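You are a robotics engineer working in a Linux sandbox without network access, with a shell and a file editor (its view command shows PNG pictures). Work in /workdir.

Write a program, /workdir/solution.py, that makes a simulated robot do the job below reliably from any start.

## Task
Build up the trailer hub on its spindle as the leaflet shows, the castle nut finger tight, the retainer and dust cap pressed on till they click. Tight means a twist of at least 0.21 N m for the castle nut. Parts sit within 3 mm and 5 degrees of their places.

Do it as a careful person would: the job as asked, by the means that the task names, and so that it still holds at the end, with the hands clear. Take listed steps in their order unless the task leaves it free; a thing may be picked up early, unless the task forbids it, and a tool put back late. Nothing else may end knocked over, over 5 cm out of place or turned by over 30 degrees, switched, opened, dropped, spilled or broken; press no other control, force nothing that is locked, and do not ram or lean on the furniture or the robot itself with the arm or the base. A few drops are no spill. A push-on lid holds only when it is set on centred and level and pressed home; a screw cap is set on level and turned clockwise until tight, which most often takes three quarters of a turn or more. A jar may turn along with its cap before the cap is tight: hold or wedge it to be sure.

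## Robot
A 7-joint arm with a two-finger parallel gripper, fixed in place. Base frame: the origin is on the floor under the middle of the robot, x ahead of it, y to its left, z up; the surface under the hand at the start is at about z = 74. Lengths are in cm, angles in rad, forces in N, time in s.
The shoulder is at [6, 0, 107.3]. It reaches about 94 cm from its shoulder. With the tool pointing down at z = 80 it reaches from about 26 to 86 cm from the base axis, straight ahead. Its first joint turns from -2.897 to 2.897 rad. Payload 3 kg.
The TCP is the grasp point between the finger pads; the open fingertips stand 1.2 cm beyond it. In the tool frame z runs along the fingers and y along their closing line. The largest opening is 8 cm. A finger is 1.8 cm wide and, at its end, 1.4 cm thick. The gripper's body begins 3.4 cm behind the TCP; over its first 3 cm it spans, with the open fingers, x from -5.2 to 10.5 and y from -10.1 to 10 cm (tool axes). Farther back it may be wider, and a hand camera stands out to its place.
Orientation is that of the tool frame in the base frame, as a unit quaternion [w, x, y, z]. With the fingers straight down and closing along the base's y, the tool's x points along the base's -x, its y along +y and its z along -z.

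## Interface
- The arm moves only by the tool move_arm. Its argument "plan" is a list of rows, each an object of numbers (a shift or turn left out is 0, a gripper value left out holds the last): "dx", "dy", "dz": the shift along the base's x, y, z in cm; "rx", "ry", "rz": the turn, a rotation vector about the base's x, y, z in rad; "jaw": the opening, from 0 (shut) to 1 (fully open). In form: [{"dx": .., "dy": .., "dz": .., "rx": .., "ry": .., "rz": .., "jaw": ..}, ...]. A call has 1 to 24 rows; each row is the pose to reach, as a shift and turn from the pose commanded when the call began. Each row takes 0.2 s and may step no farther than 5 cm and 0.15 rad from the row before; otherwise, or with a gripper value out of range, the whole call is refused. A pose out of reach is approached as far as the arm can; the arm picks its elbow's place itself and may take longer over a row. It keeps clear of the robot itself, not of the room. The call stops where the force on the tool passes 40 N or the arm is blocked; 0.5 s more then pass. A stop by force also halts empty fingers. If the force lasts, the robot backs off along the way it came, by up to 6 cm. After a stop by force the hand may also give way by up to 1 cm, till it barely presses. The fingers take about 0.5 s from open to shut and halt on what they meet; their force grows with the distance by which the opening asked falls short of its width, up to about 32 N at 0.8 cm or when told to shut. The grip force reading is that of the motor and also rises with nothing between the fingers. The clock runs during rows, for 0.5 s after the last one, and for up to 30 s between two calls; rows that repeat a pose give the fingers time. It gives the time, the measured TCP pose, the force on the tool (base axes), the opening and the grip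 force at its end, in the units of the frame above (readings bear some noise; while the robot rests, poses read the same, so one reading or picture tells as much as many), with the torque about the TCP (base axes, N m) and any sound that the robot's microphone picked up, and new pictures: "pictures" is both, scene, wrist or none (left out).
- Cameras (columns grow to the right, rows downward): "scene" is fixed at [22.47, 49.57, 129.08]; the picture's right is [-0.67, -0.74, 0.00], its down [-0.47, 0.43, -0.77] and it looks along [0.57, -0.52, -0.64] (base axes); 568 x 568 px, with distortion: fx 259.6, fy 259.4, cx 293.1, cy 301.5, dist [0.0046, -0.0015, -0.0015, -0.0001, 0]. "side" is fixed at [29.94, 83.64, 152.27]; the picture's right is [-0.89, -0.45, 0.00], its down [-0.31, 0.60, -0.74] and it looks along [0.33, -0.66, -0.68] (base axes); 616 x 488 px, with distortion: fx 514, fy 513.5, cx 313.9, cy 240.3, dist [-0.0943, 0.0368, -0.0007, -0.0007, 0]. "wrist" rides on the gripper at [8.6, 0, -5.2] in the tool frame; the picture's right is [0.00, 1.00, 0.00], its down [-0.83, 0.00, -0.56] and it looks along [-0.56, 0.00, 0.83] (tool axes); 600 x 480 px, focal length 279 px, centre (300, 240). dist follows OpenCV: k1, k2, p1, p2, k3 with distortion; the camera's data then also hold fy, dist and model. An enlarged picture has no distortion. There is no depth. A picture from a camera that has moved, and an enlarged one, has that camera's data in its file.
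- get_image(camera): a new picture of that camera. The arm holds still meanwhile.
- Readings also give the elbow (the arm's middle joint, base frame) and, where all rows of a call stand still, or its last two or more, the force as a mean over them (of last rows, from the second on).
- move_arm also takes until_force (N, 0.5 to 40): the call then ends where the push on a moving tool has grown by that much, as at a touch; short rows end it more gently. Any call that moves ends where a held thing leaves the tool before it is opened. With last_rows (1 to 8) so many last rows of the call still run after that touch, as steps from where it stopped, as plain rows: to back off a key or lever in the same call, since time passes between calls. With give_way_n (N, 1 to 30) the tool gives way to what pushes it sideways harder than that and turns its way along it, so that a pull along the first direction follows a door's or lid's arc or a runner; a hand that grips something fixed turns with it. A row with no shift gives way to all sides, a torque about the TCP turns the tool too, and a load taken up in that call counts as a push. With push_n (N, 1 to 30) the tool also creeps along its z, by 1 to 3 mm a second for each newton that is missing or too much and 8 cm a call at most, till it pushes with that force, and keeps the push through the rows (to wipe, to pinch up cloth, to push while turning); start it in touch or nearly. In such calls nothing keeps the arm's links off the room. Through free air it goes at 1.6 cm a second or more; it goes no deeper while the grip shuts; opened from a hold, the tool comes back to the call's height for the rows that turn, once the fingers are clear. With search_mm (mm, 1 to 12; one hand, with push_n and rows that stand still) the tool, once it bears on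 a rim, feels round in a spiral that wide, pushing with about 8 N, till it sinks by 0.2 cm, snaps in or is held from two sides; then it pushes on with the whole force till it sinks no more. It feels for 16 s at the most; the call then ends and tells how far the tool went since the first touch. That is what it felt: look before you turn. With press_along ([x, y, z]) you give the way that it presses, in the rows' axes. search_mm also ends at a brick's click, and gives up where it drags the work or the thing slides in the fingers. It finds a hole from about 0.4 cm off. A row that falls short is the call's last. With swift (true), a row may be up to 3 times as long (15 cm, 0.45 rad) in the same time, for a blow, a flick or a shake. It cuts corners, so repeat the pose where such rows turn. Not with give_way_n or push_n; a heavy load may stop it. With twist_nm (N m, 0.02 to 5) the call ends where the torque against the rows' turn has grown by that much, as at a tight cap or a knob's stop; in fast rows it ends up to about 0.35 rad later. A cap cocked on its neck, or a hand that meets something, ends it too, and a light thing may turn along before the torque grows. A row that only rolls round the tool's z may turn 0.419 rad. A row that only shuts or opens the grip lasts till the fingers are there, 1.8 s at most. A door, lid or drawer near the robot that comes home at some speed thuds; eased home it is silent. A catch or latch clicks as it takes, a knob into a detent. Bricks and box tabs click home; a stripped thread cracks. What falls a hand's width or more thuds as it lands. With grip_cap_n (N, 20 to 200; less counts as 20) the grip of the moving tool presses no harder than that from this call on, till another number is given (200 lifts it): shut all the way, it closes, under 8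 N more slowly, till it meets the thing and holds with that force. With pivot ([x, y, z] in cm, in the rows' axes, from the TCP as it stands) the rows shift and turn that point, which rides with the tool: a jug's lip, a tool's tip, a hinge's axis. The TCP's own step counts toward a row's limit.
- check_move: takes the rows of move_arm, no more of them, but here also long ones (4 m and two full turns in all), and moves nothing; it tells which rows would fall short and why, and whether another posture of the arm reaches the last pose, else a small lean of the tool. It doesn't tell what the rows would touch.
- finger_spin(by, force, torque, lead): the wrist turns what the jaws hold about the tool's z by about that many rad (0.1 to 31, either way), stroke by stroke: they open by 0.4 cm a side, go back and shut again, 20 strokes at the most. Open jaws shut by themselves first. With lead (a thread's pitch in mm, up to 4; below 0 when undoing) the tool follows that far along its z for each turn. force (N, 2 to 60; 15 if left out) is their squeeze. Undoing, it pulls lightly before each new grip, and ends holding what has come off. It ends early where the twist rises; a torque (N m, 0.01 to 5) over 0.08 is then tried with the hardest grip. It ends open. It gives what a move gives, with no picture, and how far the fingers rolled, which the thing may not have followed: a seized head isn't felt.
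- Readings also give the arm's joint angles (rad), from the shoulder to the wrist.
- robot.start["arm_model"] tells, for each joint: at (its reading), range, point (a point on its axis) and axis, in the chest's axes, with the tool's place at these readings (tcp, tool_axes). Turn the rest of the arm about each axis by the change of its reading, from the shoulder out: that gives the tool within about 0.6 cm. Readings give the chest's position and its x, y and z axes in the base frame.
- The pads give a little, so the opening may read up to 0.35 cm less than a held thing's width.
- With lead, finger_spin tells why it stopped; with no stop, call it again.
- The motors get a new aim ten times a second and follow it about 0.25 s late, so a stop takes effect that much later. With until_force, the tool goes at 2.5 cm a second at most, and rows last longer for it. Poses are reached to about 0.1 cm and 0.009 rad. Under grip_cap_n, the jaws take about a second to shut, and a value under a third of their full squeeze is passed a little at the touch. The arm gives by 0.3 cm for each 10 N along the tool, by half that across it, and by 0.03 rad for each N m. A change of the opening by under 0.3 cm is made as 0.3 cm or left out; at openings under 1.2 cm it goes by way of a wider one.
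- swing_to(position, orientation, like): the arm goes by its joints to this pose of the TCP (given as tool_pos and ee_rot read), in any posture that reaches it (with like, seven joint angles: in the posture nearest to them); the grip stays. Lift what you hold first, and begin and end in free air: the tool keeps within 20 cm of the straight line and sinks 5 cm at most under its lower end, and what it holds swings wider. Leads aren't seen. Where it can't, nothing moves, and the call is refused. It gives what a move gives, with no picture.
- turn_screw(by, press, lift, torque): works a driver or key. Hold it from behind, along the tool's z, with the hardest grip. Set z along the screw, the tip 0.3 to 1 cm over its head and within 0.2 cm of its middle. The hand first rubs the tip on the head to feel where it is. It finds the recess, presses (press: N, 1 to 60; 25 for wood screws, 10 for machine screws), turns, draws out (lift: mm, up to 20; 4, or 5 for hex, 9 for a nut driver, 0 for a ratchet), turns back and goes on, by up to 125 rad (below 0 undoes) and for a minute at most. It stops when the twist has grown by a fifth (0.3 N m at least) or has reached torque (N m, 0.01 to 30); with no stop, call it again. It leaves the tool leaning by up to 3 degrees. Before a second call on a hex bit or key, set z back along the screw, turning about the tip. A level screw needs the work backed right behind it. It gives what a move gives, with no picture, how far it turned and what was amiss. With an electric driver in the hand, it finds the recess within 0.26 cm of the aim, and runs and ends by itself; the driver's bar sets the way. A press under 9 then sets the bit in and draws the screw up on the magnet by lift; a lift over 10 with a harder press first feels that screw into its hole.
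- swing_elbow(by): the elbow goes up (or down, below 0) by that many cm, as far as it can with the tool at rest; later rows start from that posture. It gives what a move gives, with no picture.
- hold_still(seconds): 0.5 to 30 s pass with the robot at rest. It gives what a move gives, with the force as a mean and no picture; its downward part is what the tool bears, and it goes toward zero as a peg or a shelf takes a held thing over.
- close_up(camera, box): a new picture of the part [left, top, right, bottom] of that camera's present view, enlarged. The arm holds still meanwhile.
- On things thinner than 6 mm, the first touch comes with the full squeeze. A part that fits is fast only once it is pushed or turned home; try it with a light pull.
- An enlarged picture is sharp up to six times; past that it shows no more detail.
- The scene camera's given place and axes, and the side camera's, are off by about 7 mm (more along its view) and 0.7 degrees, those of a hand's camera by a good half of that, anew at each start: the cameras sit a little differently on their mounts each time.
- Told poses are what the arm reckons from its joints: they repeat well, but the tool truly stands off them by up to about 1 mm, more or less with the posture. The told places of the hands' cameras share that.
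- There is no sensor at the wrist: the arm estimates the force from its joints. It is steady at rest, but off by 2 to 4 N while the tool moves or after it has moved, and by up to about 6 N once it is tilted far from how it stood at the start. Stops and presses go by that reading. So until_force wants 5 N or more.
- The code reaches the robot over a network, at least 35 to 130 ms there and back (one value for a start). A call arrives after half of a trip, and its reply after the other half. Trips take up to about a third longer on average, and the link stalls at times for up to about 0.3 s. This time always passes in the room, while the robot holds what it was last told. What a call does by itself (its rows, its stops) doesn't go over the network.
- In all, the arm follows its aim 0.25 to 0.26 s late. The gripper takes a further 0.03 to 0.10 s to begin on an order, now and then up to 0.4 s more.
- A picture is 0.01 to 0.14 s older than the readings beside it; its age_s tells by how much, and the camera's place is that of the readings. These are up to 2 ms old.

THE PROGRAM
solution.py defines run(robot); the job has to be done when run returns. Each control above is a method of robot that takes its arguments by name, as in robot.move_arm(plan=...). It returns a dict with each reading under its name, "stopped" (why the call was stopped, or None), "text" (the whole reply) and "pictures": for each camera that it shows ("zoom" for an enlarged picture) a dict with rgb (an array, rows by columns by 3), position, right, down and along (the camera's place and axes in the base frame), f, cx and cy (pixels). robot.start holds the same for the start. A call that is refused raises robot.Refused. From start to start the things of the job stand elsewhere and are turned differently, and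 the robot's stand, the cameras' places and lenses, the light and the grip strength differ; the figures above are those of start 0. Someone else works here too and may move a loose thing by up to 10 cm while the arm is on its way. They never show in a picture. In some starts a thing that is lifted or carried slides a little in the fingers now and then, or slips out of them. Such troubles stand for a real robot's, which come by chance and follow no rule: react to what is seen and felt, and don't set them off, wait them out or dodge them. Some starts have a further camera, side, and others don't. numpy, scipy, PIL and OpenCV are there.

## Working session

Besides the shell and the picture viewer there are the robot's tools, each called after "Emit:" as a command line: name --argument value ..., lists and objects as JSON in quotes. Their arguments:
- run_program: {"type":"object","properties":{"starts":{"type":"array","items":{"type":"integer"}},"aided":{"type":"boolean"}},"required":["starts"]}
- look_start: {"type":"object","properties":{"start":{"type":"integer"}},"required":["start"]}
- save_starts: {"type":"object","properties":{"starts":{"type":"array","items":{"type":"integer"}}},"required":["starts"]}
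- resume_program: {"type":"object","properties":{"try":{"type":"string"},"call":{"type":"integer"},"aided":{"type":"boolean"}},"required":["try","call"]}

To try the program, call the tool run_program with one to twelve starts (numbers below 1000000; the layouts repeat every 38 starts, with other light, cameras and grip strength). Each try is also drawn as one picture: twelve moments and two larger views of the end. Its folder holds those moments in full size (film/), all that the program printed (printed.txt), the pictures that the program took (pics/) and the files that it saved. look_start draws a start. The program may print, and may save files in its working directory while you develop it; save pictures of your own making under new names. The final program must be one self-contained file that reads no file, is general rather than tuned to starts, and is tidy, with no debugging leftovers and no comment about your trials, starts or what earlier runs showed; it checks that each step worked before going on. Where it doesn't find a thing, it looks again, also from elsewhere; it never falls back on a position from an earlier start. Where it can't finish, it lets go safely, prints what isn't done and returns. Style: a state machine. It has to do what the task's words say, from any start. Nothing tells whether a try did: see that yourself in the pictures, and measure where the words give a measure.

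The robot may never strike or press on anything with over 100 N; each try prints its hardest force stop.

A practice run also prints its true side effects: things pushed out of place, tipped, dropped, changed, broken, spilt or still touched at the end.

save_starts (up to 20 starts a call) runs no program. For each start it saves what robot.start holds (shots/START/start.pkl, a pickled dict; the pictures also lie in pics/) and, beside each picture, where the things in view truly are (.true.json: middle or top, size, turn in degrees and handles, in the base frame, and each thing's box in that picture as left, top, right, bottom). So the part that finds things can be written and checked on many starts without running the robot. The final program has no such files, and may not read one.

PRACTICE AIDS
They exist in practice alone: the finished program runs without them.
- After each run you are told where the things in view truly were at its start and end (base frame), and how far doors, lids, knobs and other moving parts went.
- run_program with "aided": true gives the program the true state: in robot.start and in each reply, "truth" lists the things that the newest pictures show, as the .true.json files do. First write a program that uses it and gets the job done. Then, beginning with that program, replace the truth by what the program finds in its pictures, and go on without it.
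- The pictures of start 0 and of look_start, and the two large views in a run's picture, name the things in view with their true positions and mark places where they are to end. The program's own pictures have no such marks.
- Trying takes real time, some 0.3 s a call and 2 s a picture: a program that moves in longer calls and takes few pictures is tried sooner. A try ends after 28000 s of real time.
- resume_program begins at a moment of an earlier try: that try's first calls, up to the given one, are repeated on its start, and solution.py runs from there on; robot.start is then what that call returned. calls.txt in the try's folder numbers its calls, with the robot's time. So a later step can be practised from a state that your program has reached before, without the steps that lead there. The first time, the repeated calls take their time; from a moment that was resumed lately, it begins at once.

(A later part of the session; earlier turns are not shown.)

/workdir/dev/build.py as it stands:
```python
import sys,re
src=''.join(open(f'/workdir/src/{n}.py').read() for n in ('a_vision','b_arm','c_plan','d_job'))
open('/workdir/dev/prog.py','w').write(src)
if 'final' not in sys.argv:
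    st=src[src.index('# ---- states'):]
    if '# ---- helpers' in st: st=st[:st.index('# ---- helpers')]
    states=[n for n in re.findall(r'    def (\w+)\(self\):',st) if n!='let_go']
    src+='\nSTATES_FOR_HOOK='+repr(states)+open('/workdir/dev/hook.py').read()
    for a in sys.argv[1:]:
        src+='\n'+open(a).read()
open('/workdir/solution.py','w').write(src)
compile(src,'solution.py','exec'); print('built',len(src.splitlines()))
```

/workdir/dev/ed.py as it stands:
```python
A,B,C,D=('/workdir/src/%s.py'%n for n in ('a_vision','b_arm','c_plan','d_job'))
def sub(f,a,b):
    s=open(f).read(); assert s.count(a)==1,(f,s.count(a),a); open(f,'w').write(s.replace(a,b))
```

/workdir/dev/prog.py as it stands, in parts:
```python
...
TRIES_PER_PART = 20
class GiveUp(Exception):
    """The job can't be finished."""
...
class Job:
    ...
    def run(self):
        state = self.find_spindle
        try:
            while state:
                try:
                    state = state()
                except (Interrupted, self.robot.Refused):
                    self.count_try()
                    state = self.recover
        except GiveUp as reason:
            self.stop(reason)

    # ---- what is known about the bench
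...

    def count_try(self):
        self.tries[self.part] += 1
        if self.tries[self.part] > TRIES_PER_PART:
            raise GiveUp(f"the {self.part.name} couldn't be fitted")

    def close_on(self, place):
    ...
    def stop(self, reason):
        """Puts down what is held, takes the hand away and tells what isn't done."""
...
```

Emit:
run_program --starts '[79,87,88,89,90,91,92,93,94,95,114,117]'

```text
start 79: the program ran to its end; ended at 524 s after 260 calls; force stops 0; side effects: none; picture: runs/087_start79/film.png
truly, at the start (base frame, cm): grease seal middle [26.3, 52.5, 74.4], turned 145.0 degrees; taper bearing middle [45.5, 38.4, 74.7], turned -41.0 degrees; wheel hub middle [42.9, 67.7, 78.0], turned 139.0 degrees; taper bearing middle [61.6, 29.0, 74.8], turned 113.0 degrees; spindle washer middle [78.9, 23.4, 75.7], turned 103.0 degrees; castle nut middle [80.2, 47.1, 74.9], turned -51.0 degrees; nut retainer middle [53.2, 33.1, 74.5], turned -17.0 degrees; dust cap middle [70.0, 35.1, 75.6], turned -154.0 degrees
truly, at the end (base frame, cm): grease seal middle [58.7, 44.6, 78.2], turned 107.0 degrees; taper bearing middle [58.7, 44.5, 79.5], turned -45.0 degrees; wheel hub middle [58.7, 44.5, 82.4], turned 126.0 degrees; taper bearing middle [58.7, 44.6, 85.0], turned 81.0 degrees; spindle washer middle [58.7, 44.6, 85.9], turned 126.0 degrees; castle nut middle [58.7, 44.5, 86.9], turned -103.0 degrees; nut retainer middle [58.7, 44.5, 88.0], turned -41.0 degrees; dust cap middle [58.7, 44.5, 87.4], turned -143.0 degrees; leaflet middle [82.2, 67.3, 87.3], turned -44.0 degrees
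The hub is built up.
END t 523.6 calls 260 pictures 66 cpu 49

start 87: the program ran to its end; ended at 609 s after 314 calls; force stops 0; side effects: none; picture: runs/087_start87/film.png
truly, at the start (base frame, cm): grease seal middle [60.5, 51.6, 74.4], turned -117.0 degrees; taper bearing middle [61.6, 61.7, 74.7], turned -66.0 degrees; wheel hub middle [73.6, 46.6, 78.0], turned -19.0 degrees; taper bearing middle [45.5, 19.7, 74.8], turned 107.0 degrees; spindle washer middle [49.0, 1.9, 75.7], turned 101.0 degrees; castle nut middle [70.3, 16.7, 74.9], turned -117.0 degrees; nut retainer middle [72.9, 29.3, 74.5], turned -8.0 degrees; dust cap middle [55.0, 15.6, 75.6], turned -104.0 degrees; washer rest middle [49.0, 1.9, 74.8], turned 11.0 degrees
truly, at the end (base frame, cm): grease seal middle [63.0, 30.0, 78.2], turned -97.0 degrees; taper bearing middle [63.0, 30.0, 79.5], turned -90.0 degrees; wheel hub middle [63.0, 30.0, 82.4], turned -62.0 degrees; taper bearing middle [63.0, 30.0, 85.0], turned 113.0 degrees; spindle washer middle [63.0, 30.0, 85.9], turned 120.0 degrees; castle nut middle [63.0, 30.0, 86.9], turned 166.0 degrees; nut retainer middle [63.0, 30.0, 88.0], turned -154.0 degrees; dust cap middle [63.0, 30.0, 87.4], turned -94.0 degrees; leaflet middle [95.6, 27.0, 87.3], turned -88.0 degrees
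The hub is built up.
END t 609.1 calls 314 pictures 78 cpu 62

start 88: the program ran to its end; ended at 601 s after 293 calls; force stops 0; side effects: none; picture: runs/087_start88/film.png
truly, at the start (base frame, cm): grease seal middle [61.2, 20.0, 74.4], turned -39.0 degrees; taper bearing middle [71.9, 43.3, 74.7], turned -112.0 degrees; wheel hub middle [69.9, 57.6, 78.0], turned 148.0 degrees; taper bearing middle [67.0, 11.0, 74.8], turned 97.0 degrees; spindle washer middle [58.5, 0.2, 75.7], turned 86.0 degrees; castle nut middle [77.2, 22.4, 74.9], turned 95.0 degrees; nut retainer middle [78.4, 32.1, 74.5], turned -137.0 degrees; dust cap middle [68.7, 1.0, 75.6], turned 20.0 degrees
truly, at the end (base frame, cm): grease seal middle [68.0, 30.0, 78.2], turned -31.0 degrees; taper bearing middle [68.0, 30.0, 79.5], turned 163.0 degrees; wheel hub middle [68.0, 30.0, 82.4], turned 115.0 degrees; taper bearing middle [68.0, 30.0, 85.0], turned 142.0 degrees; spindle washer middle [68.0, 30.1, 85.9], turned 117.0 degrees; castle nut middle [68.0, 30.0, 86.9], turned 154.0 degrees; nut retainer middle [68.0, 30.0, 88.0], turned 72.0 degrees; dust cap middle [68.0, 30.0, 87.5], turned 44.0 degrees; leaflet middle [97.9, 37.6, 87.3], turned -92.0 degrees
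The hub is built up.
END t 600.6 calls 293 pictures 73 cpu 75

start 89: the program ran to its end; ended at 563 s after 292 calls; force stops 0; side effects: none; picture: runs/087_start89/film.png
truly, at the start (base frame, cm): grease seal middle [52.6, 20.4, 74.4], turned -19.0 degrees; taper bearing middle [62.0, 13.9, 74.7], turned -26.0 degrees; wheel hub middle [74.6, 23.5, 78.0], turned 106.0 degrees; taper bearing middle [49.8, -18.8, 74.8], turned 53.0 degrees; spindle washer middle [64.7, -32.5, 75.7], turned 79.0 degrees; castle nut middle [66.9, -12.5, 74.9], turned 57.0 degrees; nut retainer middle [79.6, -26.2, 74.5], turned 142.0 degrees; dust cap middle [75.5, -10.3, 75.6], turned 158.0 degrees; washer rest middle [64.7, -32.5, 74.8], turned -11.0 degrees
truly, at the end (base frame, cm): grease seal middle [63.0, 0.0, 78.2], turned -86.0 degrees; taper bearing middle [63.0, 0.0, 79.5], turned -67.0 degrees; wheel hub middle [63.1, 0.0, 82.4], turned 90.0 degrees; taper bearing middle [63.0, 0.1, 85.0], turned 70.0 degrees; spindle washer middle [63.0, 0.0, 85.9], turned 92.0 degrees; castle nut middle [63.0, 0.0, 86.9], turned -43.0 degrees; nut retainer middle [63.0, 0.0, 88.0], turned 146.0 degrees; dust cap middle [63.1, 0.0, 87.4], turned 152.0 degrees; leaflet middle [95.0, 1.3, 87.3], turned -88.0 degrees
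The hub is built up.
END t 563.1 calls 292 pictures 73 cpu 51

start 90: the program ran to its end; ended at 565 s after 289 calls; force stops 0; side effects: none; picture: runs/087_start90/film.png
truly, at the start (base frame, cm): grease seal middle [55.6, 35.6, 74.4], turned -74.0 degrees; taper bearing middle [79.9, 24.6, 74.7], turned -159.0 degrees; wheel hub middle [73.3, 37.9, 78.0], turned -127.0 degrees; taper bearing middle [58.7, -0.1, 74.8], turned 125.0 degrees; spindle washer middle [69.3, -3.9, 75.7], turned 106.0 degrees; castle nut middle [51.1, 20.3, 74.9], turned -121.0 degrees; nut retainer middle [70.5, 10.0, 74.5], turned -119.0 degrees; dust cap middle [37.9, 0.0, 75.6], turned 163.0 degrees
truly, at the end (base frame, cm): grease seal middle [63.0, 20.0, 78.2], turned -90.0 degrees; taper bearing middle [63.0, 20.0, 79.5], turned -135.0 degrees; wheel hub middle [63.0, 20.0, 82.4], turned -159.0 degrees; taper bearing middle [62.9, 20.0, 85.0], turned 138.0 degrees; spindle washer middle [63.0, 20.1, 85.9], turned 114.0 degrees; castle nut middle [63.0, 20.0, 86.9], turned -131.0 degrees; nut retainer middle [63.0, 20.0, 88.0], turned 160.0 degrees; dust cap middle [63.0, 20.0, 87.4], turned -178.0 degrees; leaflet middle [95.4, 19.6, 87.3], turned -92.0 degrees; washer rest middle [69.3, -3.9, 74.8], turned 16.0 degrees
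The hub is built up.
END t 564.6 calls 289 pictures 72 cpu 57

start 91: the program ran to its end; ended at 530 s after 264 calls; force stops 0; side effects: none; picture: runs/087_start91/film.png
truly, at the start (base frame, cm): grease seal middle [46.6, 38.4, 74.4], turned 101.0 degrees; taper bearing middle [72.8, 32.5, 74.7], turned -28.0 degrees; wheel hub middle [53.2, 21.0, 78.0], turned 45.0 degrees; taper bearing middle [51.1, 2.8, 74.8], turned 68.0 degrees; spindle washer middle [60.1, 3.0, 75.7], turned 119.0 degrees; castle nut middle [74.0, 25.6, 74.9], turned 44.0 degrees; nut retainer middle [71.2, 11.6, 74.5], turned -52.0 degrees; dust cap middle [70.8, -2.7, 75.6], turned -162.0 degrees
truly, at the end (base frame, cm): grease seal middle [63.0, 20.0, 78.2], turned 80.0 degrees; taper bearing middle [63.0, 20.0, 79.5], turned 23.0 degrees; wheel hub middle [63.0, 20.1, 82.4], turned -71.0 degrees; taper bearing middle [63.0, 20.0, 85.0], turned 89.0 degrees; spindle washer middle [63.0, 20.0, 85.9], turned 96.0 degrees; castle nut middle [63.0, 20.0, 86.9], turned -144.0 degrees; nut retainer middle [63.0, 20.0, 88.0], turned -163.0 degrees; dust cap middle [63.0, 20.1, 87.4], turned -141.0 degrees; washer rest middle [60.1, 3.0, 74.8], turned 29.0 degrees; leaflet middle [91.8, 20.2, 87.3], turned -85.0 degrees
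The hub is built up.
END t 529.9 calls 264 pictures 66 cpu 48

start 92: the program ran to its end; ended at 534 s after 264 calls; force stops 0; side effects: none; picture: runs/087_start92/film.png
truly, at the start (base frame, cm): grease seal middle [80.3, 28.7, 74.4], turned 106.0 degrees; taper bearing middle [61.0, 36.7, 74.7], turned -61.0 degrees; wheel hub middle [78.2, 41.8, 78.0], turned -101.0 degrees; taper bearing middle [52.4, 8.8, 74.8], turned 100.0 degrees; spindle washer middle [55.2, -3.4, 75.7], turned 71.0 degrees; castle nut middle [55.5, 25.5, 74.9], turned -36.0 degrees; nut retainer middle [79.6, 18.4, 74.5], turned -98.0 degrees; dust cap middle [73.1, -1.5, 75.6], turned 127.0 degrees; washer rest middle [55.2, -3.4, 74.8], turned -19.0 degrees
truly, at the end (base frame, cm): grease seal middle [68.0, 20.0, 78.2], turned 40.0 degrees; taper bearing middle [68.0, 20.0, 79.5], turned -65.0 degrees; wheel hub middle [68.0, 20.0, 82.4], turned -74.0 degrees; taper bearing middle [68.0, 20.0, 85.0], turned 110.0 degrees; spindle washer middle [67.9, 20.0, 85.9], turned 108.0 degrees; castle nut middle [68.0, 20.0, 86.9], turned 13.0 degrees; nut retainer middle [68.0, 20.0, 88.0], turned 128.0 degrees; dust cap middle [68.0, 20.0, 87.5], turned 146.0 degrees; leaflet middle [101.3, 16.6, 87.3], turned -90.0 degrees; washer rest middle [55.2, -3.4, 74.8], turned -19.0 degrees
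The hub is built up.
END t 534.1 calls 264 pictures 67 cpu 55

start 93: the program ran to its end; ended at 567 s after 282 calls; force stops 0; side effects: none; picture: runs/087_start93/film.png
truly, at the start (base frame, cm): grease seal middle [44.2, 42.8, 74.4], turned 52.0 degrees; taper bearing middle [74.1, 55.8, 74.7], turned 160.0 degrees; wheel hub middle [72.3, 36.4, 78.0], turned -109.0 degrees; taper bearing middle [49.6, 17.8, 74.8], turned 110.0 degrees; spindle washer middle [67.9, 5.0, 75.7], turned 106.0 degrees; castle nut middle [49.6, 31.8, 74.9], turned -158.0 degrees; nut retainer middle [47.6, 3.2, 74.5], turned -28.0 degrees; dust cap middle [67.9, 21.6, 75.6], turned -107.0 degrees
truly, at the end (base frame, cm): grease seal middle [63.0, 35.0, 78.2], turned 43.0 degrees; taper bearing middle [63.0, 35.0, 79.5], turned 158.0 degrees; wheel hub middle [62.9, 35.0, 82.4], turned 117.0 degrees; taper bearing middle [63.0, 35.0, 85.0], turned 112.0 degrees; spindle washer middle [63.0, 35.0, 85.9], turned 121.0 degrees; castle nut middle [63.0, 35.0, 86.9], turned 106.0 degrees; nut retainer middle [63.0, 35.0, 88.0], turned -2.0 degrees; dust cap middle [62.9, 35.0, 87.4], turned -155.0 degrees; leaflet middle [95.2, 34.3, 87.3], turned -90.0 degrees
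The hub is built up.
END t 567.1 calls 282 pictures 73 cpu 54

start 94: the program ran to its end; ended at 655 s after 296 calls; force stops 0; side effects: none; picture: runs/087_start94/film.png
truly, at the start (base frame, cm): grease seal middle [54.3, -1.5, 74.4], turned -167.0 degrees; taper bearing middle [59.0, 29.6, 74.7], turned 52.0 degrees; wheel hub middle [76.6, 20.9, 78.0], turned -166.0 degrees; taper bearing middle [42.2, -15.9, 74.8], turned 53.0 degrees; spindle washer middle [44.8, -31.7, 75.7], turned 76.0 degrees; castle nut middle [67.3, 1.2, 74.9], turned 101.0 degrees; nut retainer middle [77.1, -16.4, 74.5], turned 8.0 degrees; dust cap middle [64.7, -36.4, 75.6], turned -134.0 degrees; washer rest middle [44.8, -31.7, 74.8], turned -14.0 degrees
truly, at the end (base frame, cm): grease seal middle [63.0, -10.0, 78.2], turned 159.0 degrees; taper bearing middle [63.0, -10.0, 79.5], turned 17.0 degrees; wheel hub middle [63.0, -10.0, 82.4], turned 174.0 degrees; taper bearing middle [63.0, -10.0, 85.0], turned 71.0 degrees; spindle washer middle [63.0, -9.9, 85.9], turned 82.0 degrees; castle nut middle [63.0, -10.0, 86.9], turned 142.0 degrees; nut retainer middle [63.0, -10.0, 88.0], turned 6.0 degrees; dust cap middle [63.0, -10.0, 87.5], turned -111.0 degrees; leaflet middle [93.8, -18.4, 87.3], turned -91.0 degrees
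The hub is built up.
END t 655.2 calls 296 pictures 80 cpu 199

start 95: the program ran to its end; ended at 534 s after 269 calls; force stops 0; side effects: none; picture: runs/087_start95/film.png
truly, at the start (base frame, cm): grease seal middle [68.0, 38.6, 74.4], turned 10.0 degrees; taper bearing middle [59.1, 20.1, 74.7], turned 85.0 degrees; wheel hub middle [72.4, 18.3, 78.0], turned -57.0 degrees; taper bearing middle [67.1, -14.6, 74.8], turned 104.0 degrees; spindle washer middle [58.3, -24.3, 75.7], turned 94.0 degrees; castle nut middle [55.7, 7.7, 74.9], turned -90.0 degrees; nut retainer middle [68.4, -38.4, 74.5], turned -141.0 degrees; dust cap middle [75.7, 0.5, 75.6], turned 152.0 degrees; washer rest middle [58.3, -24.3, 74.8], turned 4.0 degrees
truly, at the end (base frame, cm): grease seal middle [63.0, 0.0, 78.2], turned -20.0 degrees; taper bearing middle [63.0, 0.0, 79.5], turned 90.0 degrees; wheel hub middle [63.0, 0.0, 82.4], turned -90.0 degrees; taper bearing middle [63.0, 0.0, 85.0], turned 121.0 degrees; spindle washer middle [63.0, 0.1, 85.9], turned 93.0 degrees; castle nut middle [63.0, 0.0, 86.9], turned -50.0 degrees; nut retainer middle [63.0, 0.0, 88.0], turned -106.0 degrees; dust cap middle [63.0, 0.0, 87.4], turned -163.0 degrees; leaflet middle [94.3, 1.6, 87.3], turned -89.0 degrees; washer rest middle [58.3, -24.3, 74.8], turned 4.0 degrees
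The hub is built up.
END t 533.7 calls 269 pictures 70 cpu 53

start 114: the program ran to its end; ended at 575 s after 294 calls; force stops 0; side effects: none; picture: runs/087_start114/film.png
truly, at the start (base frame, cm): grease seal middle [65.9, 40.1, 74.4], turned -76.0 degrees; taper bearing middle [54.8, 38.3, 74.7], turned -135.0 degrees; wheel hub middle [78.3, 21.4, 78.0], turned 174.0 degrees; taper bearing middle [53.0, 20.4, 74.8], turned 64.0 degrees; spindle washer middle [68.8, 8.2, 75.7], turned 73.0 degrees; castle nut middle [72.2, 47.2, 74.9], turned 79.0 degrees; nut retainer middle [51.6, 10.5, 74.5], turned 12.0 degrees; dust cap middle [79.3, 34.3, 75.6], turned 13.0 degrees
truly, at the end (base frame, cm): grease seal middle [68.0, 25.0, 78.2], turned -103.0 degrees; taper bearing middle [68.0, 25.0, 79.5], turned -157.0 degrees; wheel hub middle [68.0, 24.9, 82.4], turned 20.0 degrees; taper bearing middle [68.0, 25.0, 85.0], turned 68.0 degrees; spindle washer middle [68.0, 25.0, 85.9], turned 111.0 degrees; castle nut middle [68.0, 25.0, 86.9], turned 39.0 degrees; nut retainer middle [68.0, 25.0, 88.0], turned 20.0 degrees; dust cap middle [68.0, 24.9, 87.4], turned -170.0 degrees; washer rest middle [68.8, 8.2, 74.8], turned -17.0 degrees; leaflet middle [100.6, 30.0, 87.3], turned -90.0 degrees
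The hub is built up.
END t 574.5 calls 294 pictures 75 cpu 56

start 117: the program ran to its end; ended at 547 s after 279 calls; force stops 0; side effects: none; picture: runs/087_start117/film.png
truly, at the start (base frame, cm): grease seal middle [26.3, 52.5, 74.4], turned 145.0 degrees; taper bearing middle [45.5, 38.4, 74.7], turned -41.0 degrees; wheel hub middle [42.9, 67.7, 78.0], turned 139.0 degrees; taper bearing middle [61.6, 29.0, 74.8], turned 113.0 degrees; spindle washer middle [78.9, 23.4, 75.7], turned 103.0 degrees; castle nut middle [80.2, 47.1, 74.9], turned -51.0 degrees; nut retainer middle [53.2, 33.1, 74.5], turned -17.0 degrees; dust cap middle [70.0, 35.1, 75.6], turned -154.0 degrees
truly, at the end (base frame, cm): grease seal middle [58.7, 44.5, 78.2], turned -16.0 degrees; taper bearing middle [58.7, 44.5, 79.5], turned -45.0 degrees; wheel hub middle [58.7, 44.5, 82.4], turned 130.0 degrees; taper bearing middle [58.7, 44.5, 85.0], turned 87.0 degrees; spindle washer middle [58.7, 44.5, 85.9], turned 131.0 degrees; castle nut middle [58.7, 44.5, 86.9], turned -61.0 degrees; nut retainer middle [58.7, 44.5, 88.0], turned -34.0 degrees; dust cap middle [58.7, 44.5, 87.4], turned -143.0 degrees; leaflet middle [82.2, 67.3, 87.3], turned -44.0 degrees
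The hub is built up.
END t 547.3 calls 279 pictures 71 cpu 52
```

```bash
cd /workdir; python dev/summ.py 087 330; grep -h "finger_spin" runs/087*/dev.txt | cut -c1-260 | sed 's/.*op [0-9.]* //' | sort | uniq -c | sort -rn | head -20; cat dev/summ.py
```

```text
087_start79 c 85set_down:duscap 106set_down:casnut snap30 snap20 | The hub is built up. t 523.6 calls 260 pictures 66 cpu 49
087_start87 62set_down:innbea 107set_down:nutret 128set_down:whehub thud !LEFT 218recover:casnut thud !LEFT 234recover:casnut snap30 snap30 | The hub is built up. t 609.1 calls 314 pictures 78 cpu 62
087_start88 84set_down:casnut 106set_down:nutret 139set_down:whehub snap30 snap10 | The hub is built up. t 600.6 calls 293 pictures 73 cpu 75
087_start89 83set_down:casnut thud !LEFT 173recover:casnut thud !LEFT 190recover:casnut 205set_down:casnut snap30 snap20 | The hub is built up. t 563.1 calls 292 pictures 73 cpu 51
087_start90 64set_down:whehub c 110set_down:casnut 131set_down:nutret snap30 snap30 | The hub is built up. t 564.6 calls 289 pictures 72 cpu 57
087_start91 84set_down:nutret 176set_down:casnut snap30 snap20 | The hub is built up. t 529.9 calls 264 pictures 66 cpu 48
087_start92 c 85set_down:nutret 107set_down:whehub snap30 snap30 | The hub is built up. t 534.1 calls 264 pictures 67 cpu 55
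087_start93 !the part isn't there 57recover:innbea 75set_down:whehub 97set_down:innbea c c snap30 snap30 | The hub is built up. t 567.1 calls 282 pictures 73 cpu 54
087_start94 thud 53recover:gresea 53set_down:gresea c 121set_down:casnut 143set_down:nutret snap30 snap20 | The hub is built up. t 655.2 calls 296 pictures 80 cpu 199
087_start95 c 85set_down:casnut 107set_down:duscap !the part isn't there 147recover:outbea snap20 snap20 | The hub is built up. t 533.7 calls 269 pictures 70 cpu 53
087_start114 84set_down:spiwas !the part isn't there 127recover:outbea 142set_down:outbea 208set_down:casnut snap20 snap20 | The hub is built up. t 574.5 calls 294 pictures 75 cpu 56
087_start117 thud !LEFT 39recover:gresea 100set_down:duscap 121set_down:casnut snap30 snap10 | The hub is built up. t 547.3 calls 279 pictures 71 cpu 52
     12 {'the twist at the wrist rose to the torque asked for', 'fingers rolle
      6 {'fingers rolled': 17.977}
      3 {'fingers rolled': 17.802}
      2 {'fingers rolled': 17.453}
      1 {'fingers rolled': 18.151}
import sys,glob,re
for d in sorted(glob.glob('/workdir/runs/'+sys.argv[1]+'*'),key=lambda d:(d[:17],int(re.search(r'start(\d+)',d).group(1)))):
    try: T=open(d+'/dev.txt').read().splitlines()
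    except OSError: continue
    ev=[];st='';n=0
    for l in T:
        m=re.match(r'\[(\w+)\] t=\S+ (\w+) ?(.*?) p \[',l)
        if m:
            n=m.group(1); st=m.group(2)+':'+''.join(w[:3] for w in m.group(3).split()[-2:])
            if m.group(2) not in('find_spindle','calibrate','survey','choose','approach','grip','carry','put_on','release','inspect','screw','press','finish'): ev.append(f'{n}{st}')
        elif '!!' in l: ev.append('!'+('LEFT' if 'left the tool' in l else '40N' if '40 N' in l else l.split('!! ')[1].replace('Interrupted ','')[:28]))
        elif 'REFUSED' in l: ev.append('REFUSED')
        elif 'touch' in l and st.startswith('put_on:inn'): ev.append('c')
        elif 'push_n' in l and 'heard' in l: ev.append('snap'+re.search(r"'push_n': (\d+)",l).group(1))
        elif "'thud'" in l: ev.append('thud')
    print(d.split('/')[-1],' '.join(ev)[:int(sys.argv[2]) if len(sys.argv)>2 else 420],'|',T[-2][:40],T[-1][4:])
```

```bash
cd /workdir && cat > /tmp/e1.py <<'EOF'
import sys; sys.path.insert(0,'/workdir/dev')
from ed import *
sub(D,'''                except (Interrupted, self.robot.Refused):
                    self.count_try()
                    state = self.recover
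        except GiveUp as reason:
            self.stop(reason)
''','''                except (Interrupted, self.robot.Refused) as mishap:
                    self.count_try(mishap)
                    state = self.recover
        except Exception as reason:      # whatever ends the job, the hand lets go safely
            self.stop(reason)
''')
sub(D,'''    def count_try(self):
        self.tries[self.part] += 1
        if self.tries[self.part] > TRIES_PER_PART:
            raise GiveUp(f"the {self.part.name} couldn't be fitted")
''','''    def count_try(self, mishap=None):
        self.tries[self.part] += 1
        if self.tries[self.part] > TRIES_PER_PART:
            raise GiveUp(mishap or f"the {self.part.name} couldn't be fitted")
''')
EOF
python /tmp/e1.py && python dev/build.py && awk 'length>120{print FILENAME": "FNR": "length}' src/*.py; python -m pyflakes dev/prog.py 2>&1 | head
```

```text
built 1632
src/a_vision.py: 110: 121
src/a_vision.py: 140: 124
src/a_vision.py: 308: 123
src/b_arm.py: 70: 122
src/c_plan.py: 94: 125
src/c_plan.py: 178: 121
src/d_job.py: 63: 121
src/d_job.py: 259: 122
src/d_job.py: 390: 123
src/d_job.py: 554: 121
python3.13: No module named pyflakes
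```

Emit:
run_program --starts '[115,116,118,119,120,121,122,123,124,125,126,127]'

```text
start 115: the program ran to its end; ended at 456 s after 214 calls; force stops 0; side effects: none; picture: runs/088_start115/film.png
truly, at the start (base frame, cm): grease seal middle [69.4, 35.8, 74.4], turned 91.0 degrees; taper bearing middle [60.6, 42.9, 74.7], turned -8.0 degrees; wheel hub middle [75.8, 15.2, 78.0], turned 92.0 degrees; taper bearing middle [59.8, 5.8, 74.8], turned 68.0 degrees; spindle washer middle [61.0, -11.3, 75.7], turned 106.0 degrees; castle nut middle [44.8, -8.5, 74.9], turned 111.0 degrees; nut retainer middle [69.5, -5.3, 74.5], turned -105.0 degrees; dust cap middle [48.8, 25.2, 75.6], turned 141.0 degrees; washer rest middle [61.0, -11.3, 74.8], turned 16.0 degrees
truly, at the end (base frame, cm): grease seal middle [63.0, 20.0, 78.2], turned 80.0 degrees; taper bearing middle [63.0, 20.0, 79.5], turned -23.0 degrees; wheel hub middle [63.1, 20.0, 82.4], turned -160.0 degrees; taper bearing middle [63.0, 20.0, 85.0], turned 20.0 degrees; spindle washer middle [63.0, 19.9, 85.9], turned 112.0 degrees; castle nut middle [63.0, 20.0, 86.9], turned 154.0 degrees; nut retainer middle [63.0, 20.0, 88.0], turned -83.0 degrees; dust cap middle [63.1, 20.0, 87.4], turned 144.0 degrees; leaflet middle [94.9, 25.5, 87.3], turned -86.0 degrees
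The hub is built up.
END t 456.0 calls 214 pictures 57 cpu 39

start 116: the program ran to its end; ended at 567 s after 288 calls; force stops 0; side effects: none; picture: runs/088_start116/film.png
truly, at the start (base frame, cm): grease seal middle [55.1, 32.2, 74.4], turned 101.0 degrees; taper bearing middle [62.5, 47.6, 74.7], turned -86.0 degrees; wheel hub middle [76.5, 46.9, 78.0], turned -140.0 degrees; taper bearing middle [70.5, 10.1, 74.8], turned 80.0 degrees; spindle washer middle [52.8, 9.9, 75.7], turned 76.0 degrees; castle nut middle [85.8, 24.8, 74.9], turned 40.0 degrees; nut retainer middle [83.3, 14.3, 74.5], turned -83.0 degrees; dust cap middle [58.3, 40.2, 75.6], turned 18.0 degrees; washer rest middle [52.8, 9.9, 74.8], turned -14.0 degrees
truly, at the end (base frame, cm): grease seal middle [68.0, 30.0, 78.2], turned 104.0 degrees; taper bearing middle [68.0, 30.0, 79.5], turned -89.0 degrees; wheel hub middle [68.0, 30.0, 82.4], turned -157.0 degrees; taper bearing middle [67.9, 30.0, 85.0], turned 89.0 degrees; spindle washer middle [67.9, 30.0, 85.9], turned 116.0 degrees; castle nut middle [68.0, 30.0, 86.9], turned 66.0 degrees; nut retainer middle [68.0, 30.0, 88.0], turned -90.0 degrees; dust cap middle [68.0, 30.0, 87.4], turned 66.0 degrees; leaflet middle [99.6, 31.5, 87.3], turned -90.0 degrees; washer rest middle [52.8, 9.9, 74.8], turned -14.0 degrees
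The hub is built up.
END t 567.0 calls 288 pictures 73 cpu 57

start 118: the program ran to its end; ended at 774 s after 393 calls; force stops 0; side effects: none; picture: runs/088_start118/film.png
truly, at the start (base frame, cm): grease seal middle [66.5, 63.1, 74.4], turned 159.0 degrees; taper bearing middle [45.8, 48.9, 74.7], turned 113.0 degrees; wheel hub middle [71.3, 42.7, 78.0], turned 101.0 degrees; taper bearing middle [64.2, 8.1, 74.8], turned 107.0 degrees; spindle washer middle [50.3, 5.1, 75.7], turned 119.0 degrees; castle nut middle [74.9, 15.3, 74.9], turned 175.0 degrees; nut retainer middle [76.6, 6.0, 74.5], turned 111.0 degrees; dust cap middle [54.8, 16.0, 75.6], turned 9.0 degrees; washer rest middle [50.3, 5.1, 74.8], turned 29.0 degrees
truly, at the end (base frame, cm): 
The hub is built up.
END t 773.5 calls 393 pictures 101 cpu 152

start 119: the program ran to its end; ended at 607 s after 312 calls; force stops 0; side effects: none; picture: runs/088_start119/film.png
truly, at the start (base frame, cm): grease seal middle [57.5, 43.0, 74.4], turned -35.0 degrees; taper bearing middle [74.3, 48.8, 74.7], turned 77.0 degrees; wheel hub middle [72.7, 35.7, 78.0], turned 163.0 degrees; taper bearing middle [47.2, 4.4, 74.8], turned 101.0 degrees; spindle washer middle [56.7, -8.5, 75.7], turned 71.0 degrees; castle nut middle [60.9, -19.3, 74.9], turned 131.0 degrees; nut retainer middle [80.3, 10.0, 74.5], turned 48.0 degrees; dust cap middle [48.6, 19.0, 75.6], turned -47.0 degrees; washer rest middle [56.7, -8.5, 74.8], turned -19.0 degrees
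truly, at the end (base frame, cm): grease seal middle [63.0, 20.0, 78.2], turned -27.0 degrees; taper bearing middle [63.0, 20.0, 79.5], turned 68.0 degrees; wheel hub middle [63.0, 20.0, 82.4], turned 110.0 degrees; taper bearing middle [63.0, 20.0, 85.0], turned 111.0 degrees; spindle washer middle [63.0, 20.0, 85.9], turned 110.0 degrees; castle nut middle [63.0, 20.0, 86.9], turned 156.0 degrees; nut retainer middle [63.0, 20.0, 88.0], turned 73.0 degrees; dust cap middle [63.0, 20.1, 87.4], turned -52.0 degrees; leaflet middle [95.4, 11.1, 87.3], turned -87.0 degrees
The hub is built up.
END t 606.8 calls 312 pictures 77 cpu 58

start 120: the program ran to its end; ended at 491 s after 248 calls; force stops 0; side effects: none; picture: runs/088_start120/film.png
truly, at the start (base frame, cm): grease seal middle [51.2, 0.3, 74.4], turned -120.0 degrees; taper bearing middle [47.9, 11.5, 74.7], turned 131.0 degrees; wheel hub middle [72.1, 15.4, 78.0], turned -30.0 degrees; taper bearing middle [58.2, -12.4, 74.8], turned 113.0 degrees; spindle washer middle [69.0, -21.1, 75.7], turned 89.0 degrees; castle nut middle [47.1, -34.0, 74.9], turned 157.0 degrees; nut retainer middle [76.3, -3.0, 74.5], turned 161.0 degrees; dust cap middle [43.5, -9.2, 75.6], turned 177.0 degrees
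truly, at the end (base frame, cm): grease seal middle [63.0, 0.0, 78.2], turned -116.0 degrees; taper bearing middle [63.0, 0.0, 79.5], turned 113.0 degrees; wheel hub middle [62.9, 0.0, 82.4], turned 0.0 degrees; taper bearing middle [63.0, 0.0, 85.0], turned 101.0 degrees; spindle washer middle [63.0, 0.0, 85.9], turned 91.0 degrees; castle nut middle [63.0, 0.0, 86.9], turned -162.0 degrees; nut retainer middle [63.0, 0.0, 88.0], turned 134.0 degrees; dust cap middle [62.9, 0.0, 87.4], turned -169.0 degrees; washer rest middle [69.0, -21.1, 74.8], turned -1.0 degrees; leaflet middle [94.1, -7.6, 87.3], turned -93.0 degrees
The hub is built up.
END t 490.8 calls 248 pictures 65 cpu 50

start 121: the program ran to its end; ended at 581 s after 254 calls; force stops 0; side effects: none; picture: runs/088_start121/film.png
truly, at the start (base frame, cm): grease seal middle [78.2, 26.1, 74.4], turned -131.0 degrees; taper bearing middle [53.8, 26.1, 74.7], turned 103.0 degrees; wheel hub middle [68.1, 54.1, 78.0], turned 124.0 degrees; taper bearing middle [74.8, 16.8, 74.8], turned 113.0 degrees; spindle washer middle [60.8, 0.5, 75.7], turned 100.0 degrees; castle nut middle [63.9, 12.8, 74.9], turned 110.0 degrees; nut retainer middle [51.3, 11.0, 74.5], turned -78.0 degrees; dust cap middle [71.0, 6.3, 75.6], turned 71.0 degrees
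truly, at the end (base frame, cm): grease seal middle [68.0, 30.0, 78.2], turned 115.0 degrees; taper bearing middle [68.0, 30.0, 79.5], turned 95.0 degrees; wheel hub middle [68.0, 30.0, 82.4], turned 115.0 degrees; taper bearing middle [68.0, 30.0, 85.0], turned 38.0 degrees; spindle washer middle [68.0, 30.0, 85.9], turned 118.0 degrees; castle nut middle [68.0, 30.0, 86.9], turned 91.0 degrees; nut retainer middle [68.0, 30.0, 88.0], turned -66.0 degrees; dust cap middle [68.0, 30.0, 87.5], turned 91.0 degrees; leaflet middle [97.5, 24.9, 87.3], turned -89.0 degrees
The hub is built up.
END t 581.3 calls 254 pictures 71 cpu 209

start 122: the program ran to its end; ended at 602 s after 266 calls; force stops 0; side effects: none; picture: runs/088_start122/film.png
truly, at the start (base frame, cm): grease seal middle [52.7, 11.4, 74.4], turned -64.0 degrees; taper bearing middle [55.0, 28.3, 74.7], turned 18.0 degrees; wheel hub middle [70.4, 41.4, 78.0], turned -16.0 degrees; taper bearing middle [52.9, -3.3, 74.8], turned 120.0 degrees; spindle washer middle [57.0, -21.9, 75.7], turned 120.0 degrees; castle nut middle [61.1, -4.2, 74.9], turned 19.0 degrees; nut retainer middle [69.3, -26.4, 74.5], turned -132.0 degrees; dust cap middle [70.0, -10.8, 75.6], turned 87.0 degrees; washer rest middle [57.0, -21.9, 74.8], turned 30.0 degrees
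truly, at the end (base frame, cm): grease seal middle [63.0, 10.0, 78.2], turned -20.0 degrees; taper bearing middle [63.0, 10.0, 79.5], turned 0.0 degrees; wheel hub middle [63.0, 10.0, 82.4], turned 10.0 degrees; taper bearing middle [63.0, 10.0, 85.0], turned 111.0 degrees; spindle washer middle [62.9, 10.0, 85.9], turned 101.0 degrees; castle nut middle [63.0, 10.0, 86.9], turned -91.0 degrees; nut retainer middle [63.0, 10.0, 88.0], turned -98.0 degrees; dust cap middle [63.0, 10.0, 87.4], turned 106.0 degrees; leaflet middle [92.3, 0.3, 87.3], turned -90.0 degrees
The hub is built up.
END t 601.6 calls 266 pictures 75 cpu 206

start 123: the program ran to its end; ended at 467 s after 222 calls; force stops 0; side effects: none; picture: runs/088_start123/film.png
truly, at the start (base frame, cm): grease seal middle [74.2, 26.7, 74.4], turned 87.0 degrees; taper bearing middle [48.6, 57.9, 74.7], turned -169.0 degrees; wheel hub middle [70.1, 47.0, 78.0], turned -163.0 degrees; taper bearing middle [53.9, 15.1, 74.8], turned 56.0 degrees; spindle washer middle [51.2, 4.9, 75.7], turned 75.0 degrees; castle nut middle [75.5, 19.5, 74.9], turned -138.0 degrees; nut retainer middle [39.4, 20.1, 74.5], turned -133.0 degrees; dust cap middle [63.0, 16.7, 75.6], turned 153.0 degrees; washer rest middle [51.2, 4.9, 74.8], turned -15.0 degrees
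truly, at the end (base frame, cm): grease seal middle [63.0, 30.0, 78.2], turned -32.0 degrees; taper bearing middle [63.0, 30.0, 79.5], turned -180.0 degrees; wheel hub middle [63.0, 30.0, 82.4], turned -152.0 degrees; taper bearing middle [63.0, 30.0, 85.0], turned 47.0 degrees; spindle washer middle [63.0, 30.0, 85.9], turned 119.0 degrees; castle nut middle [63.0, 30.0, 86.9], turned 98.0 degrees; nut retainer middle [63.0, 30.0, 88.0], turned -137.0 degrees; dust cap middle [63.0, 30.0, 87.4], turned 105.0 degrees; leaflet middle [94.9, 36.2, 87.3], turned -94.0 degrees; washer rest middle [51.2, 4.9, 74.8], turned -15.0 degrees
The hub is built up.
END t 467.3 calls 222 pictures 60 cpu 43

start 124: the program ran to its end; ended at 477 s after 238 calls; force stops 0; side effects: none; picture: runs/088_start124/film.png
truly, at the start (base frame, cm): grease seal middle [58.0, 22.2, 74.4], turned -116.0 degrees; taper bearing middle [76.1, 50.5, 74.7], turned -69.0 degrees; wheel hub middle [55.3, 45.7, 78.0], turned 165.0 degrees; taper bearing middle [70.2, 17.5, 74.8], turned 108.0 degrees; spindle washer middle [70.6, 5.8, 75.7], turned 112.0 degrees; castle nut middle [83.3, 13.8, 74.9], turned -22.0 degrees; nut retainer middle [48.6, 14.7, 74.5], turned -137.0 degrees; dust cap middle [70.4, -4.7, 75.6], turned 35.0 degrees
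truly, at the end (base frame, cm): grease seal middle [73.0, 30.0, 78.2], turned -119.0 degrees; taper bearing middle [73.0, 30.0, 79.5], turned 113.0 degrees; wheel hub middle [72.9, 30.0, 82.4], turned 114.0 degrees; taper bearing middle [72.9, 30.0, 85.0], turned 59.0 degrees; spindle washer middle [73.0, 30.0, 85.9], turned 116.0 degrees; castle nut middle [73.0, 30.0, 86.9], turned -14.0 degrees; nut retainer middle [73.0, 30.0, 88.0], turned -133.0 degrees; dust cap middle [72.9, 30.0, 87.4], turned 63.0 degrees; leaflet middle [100.2, 30.4, 87.3], turned -89.0 degrees; washer rest middle [70.6, 5.8, 74.8], turned 22.0 degrees
The hub is built up.
END t 476.8 calls 238 pictures 61 cpu 39

start 125: the program ran to its end; ended at 547 s after 281 calls; force stops 0; side effects: none; picture: runs/088_start125/film.png
truly, at the start (base frame, cm): grease seal middle [60.5, 51.6, 74.4], turned -117.0 degrees; taper bearing middle [61.5, 61.7, 74.7], turned -66.0 degrees; wheel hub middle [73.6, 46.7, 78.0], turned -19.0 degrees; taper bearing middle [45.5, 19.7, 74.8], turned 107.0 degrees; spindle washer middle [49.0, 2.0, 75.7], turned 101.0 degrees; castle nut middle [70.3, 16.7, 74.9], turned -117.0 degrees; nut retainer middle [72.9, 29.4, 74.5], turned -8.0 degrees; dust cap middle [55.0, 15.6, 75.6], turned -104.0 degrees
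truly, at the end (base frame, cm): grease seal middle [63.0, 30.0, 78.2], turned -86.0 degrees; taper bearing middle [63.0, 30.0, 79.5], turned -90.0 degrees; wheel hub middle [63.0, 30.0, 82.4], turned -62.0 degrees; taper bearing middle [63.0, 30.0, 85.0], turned 117.0 degrees; spindle washer middle [63.0, 30.0, 85.9], turned 120.0 degrees; castle nut middle [63.0, 30.0, 86.9], turned 158.0 degrees; nut retainer middle [63.0, 30.0, 88.0], turned -155.0 degrees; dust cap middle [63.0, 30.0, 87.4], turned -94.0 degrees; leaflet middle [95.6, 27.0, 87.3], turned -88.0 degrees
The hub is built up.
END t 547.0 calls 281 pictures 70 cpu 49

start 126: the program ran to its end; ended at 555 s after 285 calls; force stops 0; side effects: none; picture: runs/088_start126/film.png
truly, at the start (base frame, cm): grease seal middle [61.2, 20.0, 74.4], turned -39.0 degrees; taper bearing middle [71.9, 43.3, 74.7], turned -112.0 degrees; wheel hub middle [69.9, 57.6, 78.0], turned 148.0 degrees; taper bearing middle [67.0, 11.0, 74.8], turned 97.0 degrees; spindle washer middle [58.5, 0.2, 75.7], turned 86.0 degrees; castle nut middle [77.2, 22.4, 74.9], turned 95.0 degrees; nut retainer middle [78.4, 32.1, 74.5], turned -137.0 degrees; dust cap middle [68.7, 1.0, 75.6], turned 20.0 degrees
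truly, at the end (base frame, cm): grease seal middle [68.0, 30.0, 78.2], turned -33.0 degrees; taper bearing middle [68.0, 30.0, 79.5], turned 158.0 degrees; wheel hub middle [68.0, 30.0, 82.4], turned 113.0 degrees; taper bearing middle [68.0, 30.0, 85.0], turned 133.0 degrees; spindle washer middle [68.0, 30.0, 85.9], turned 117.0 degrees; castle nut middle [68.0, 30.0, 86.9], turned 116.0 degrees; nut retainer middle [68.0, 30.0, 88.0], turned 72.0 degrees; dust cap middle [68.0, 30.0, 87.4], turned 44.0 degrees; leaflet middle [97.9, 37.6, 87.3], turned -92.0 degrees
The hub is built up.
END t 554.9 calls 285 pictures 71 cpu 53

start 127: the program ran to its end; ended at 685 s after 313 calls; force stops 0; side effects: none; picture: runs/088_start127/film.png
truly, at the start (base frame, cm): grease seal middle [52.6, 20.4, 74.4], turned -19.0 degrees; taper bearing middle [62.0, 13.9, 74.7], turned -26.0 degrees; wheel hub middle [74.6, 23.5, 78.0], turned 106.0 degrees; taper bearing middle [49.8, -18.8, 74.8], turned 53.0 degrees; spindle washer middle [64.7, -32.5, 75.7], turned 79.0 degrees; castle nut middle [66.9, -12.5, 74.9], turned 57.0 degrees; nut retainer middle [79.6, -26.2, 74.5], turned 142.0 degrees; dust cap middle [75.5, -10.3, 75.6], turned 158.0 degrees
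truly, at the end (base frame, cm): grease seal middle [63.0, 0.0, 78.2], turned -52.0 degrees; taper bearing middle [63.0, 0.0, 79.5], turned -67.0 degrees; wheel hub middle [63.0, 0.0, 82.4], turned 90.0 degrees; taper bearing middle [63.0, 0.0, 85.0], turned 64.0 degrees; spindle washer middle [63.0, 0.0, 85.9], turned 93.0 degrees; castle nut middle [63.0, 0.0, 86.9], turned 77.0 degrees; nut retainer middle [63.0, 0.0, 88.0], turned 146.0 degrees; dust cap middle [63.0, 0.0, 87.4], turned 17.0 degrees; leaflet middle [95.0, 1.3, 87.3], turned -88.0 degrees
The hub is built up.
END t 685.4 calls 313 pictures 87 cpu 219
```

```bash
cd /workdir; python dev/summ.py 088 520
```

```text
088_start115 snap20 snap10 | The hub is built up. t 456.0 calls 214 pictures 57 cpu 39
088_start116 83set_down:casnut 104set_down:whehub thud !LEFT 105recover:whehub 119set_down:whehub thud !LEFT 233recover:nutret snap20 snap30 | The hub is built up. t 567.0 calls 288 pictures 73 cpu 57
088_start118 38set_down:gresea thud !LEFT 41recover:gresea !LEFT 80recover:innbea thud !LEFT 97recover:innbea 113set_down:innbea c 160set_down:casnut 242take_off:spiwas 249set_down:spiwas !LEFT 252recover:spiwas 277set_down:spiwas snap20 snap10 | The hub is built up. t 773.5 calls 393 pictures 101 cpu 152
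088_start119 45recover:gresea 45set_down:gresea 96set_down:whehub 117set_down:innbea c snap30 snap20 | The hub is built up. t 606.8 calls 312 pictures 77 cpu 58
088_start120 83set_down:nutret snap30 snap30 | The hub is built up. t 490.8 calls 248 pictures 65 cpu 50
088_start121 100set_down:whehub snap20 snap20 | The hub is built up. t 581.3 calls 254 pictures 71 cpu 209
088_start122 !the fingers missed the part 36recover:gresea 114set_down:whehub snap30 snap20 | The hub is built up. t 601.6 calls 266 pictures 75 cpu 206
088_start123 c snap20 snap10 | The hub is built up. t 467.3 calls 222 pictures 60 cpu 43
088_start124 61set_down:innbea snap30 snap10 | The hub is built up. t 476.8 calls 238 pictures 61 cpu 39
088_start125 62set_down:innbea 107set_down:nutret 129set_down:whehub snap20 | The hub is built up. t 547.0 calls 281 pictures 70 cpu 49
088_start126 c c 88set_down:casnut 110set_down:nutret 132set_down:whehub snap20 snap20 | The hub is built up. t 554.9 calls 285 pictures 71 cpu 53
088_start127 c 93set_down:casnut snap30 !LEFT 233recover:duscap 251set_down:duscap 276set_down:duscap snap30 | The hub is built up. t 685.4 calls 313 pictures 87 cpu 219
```

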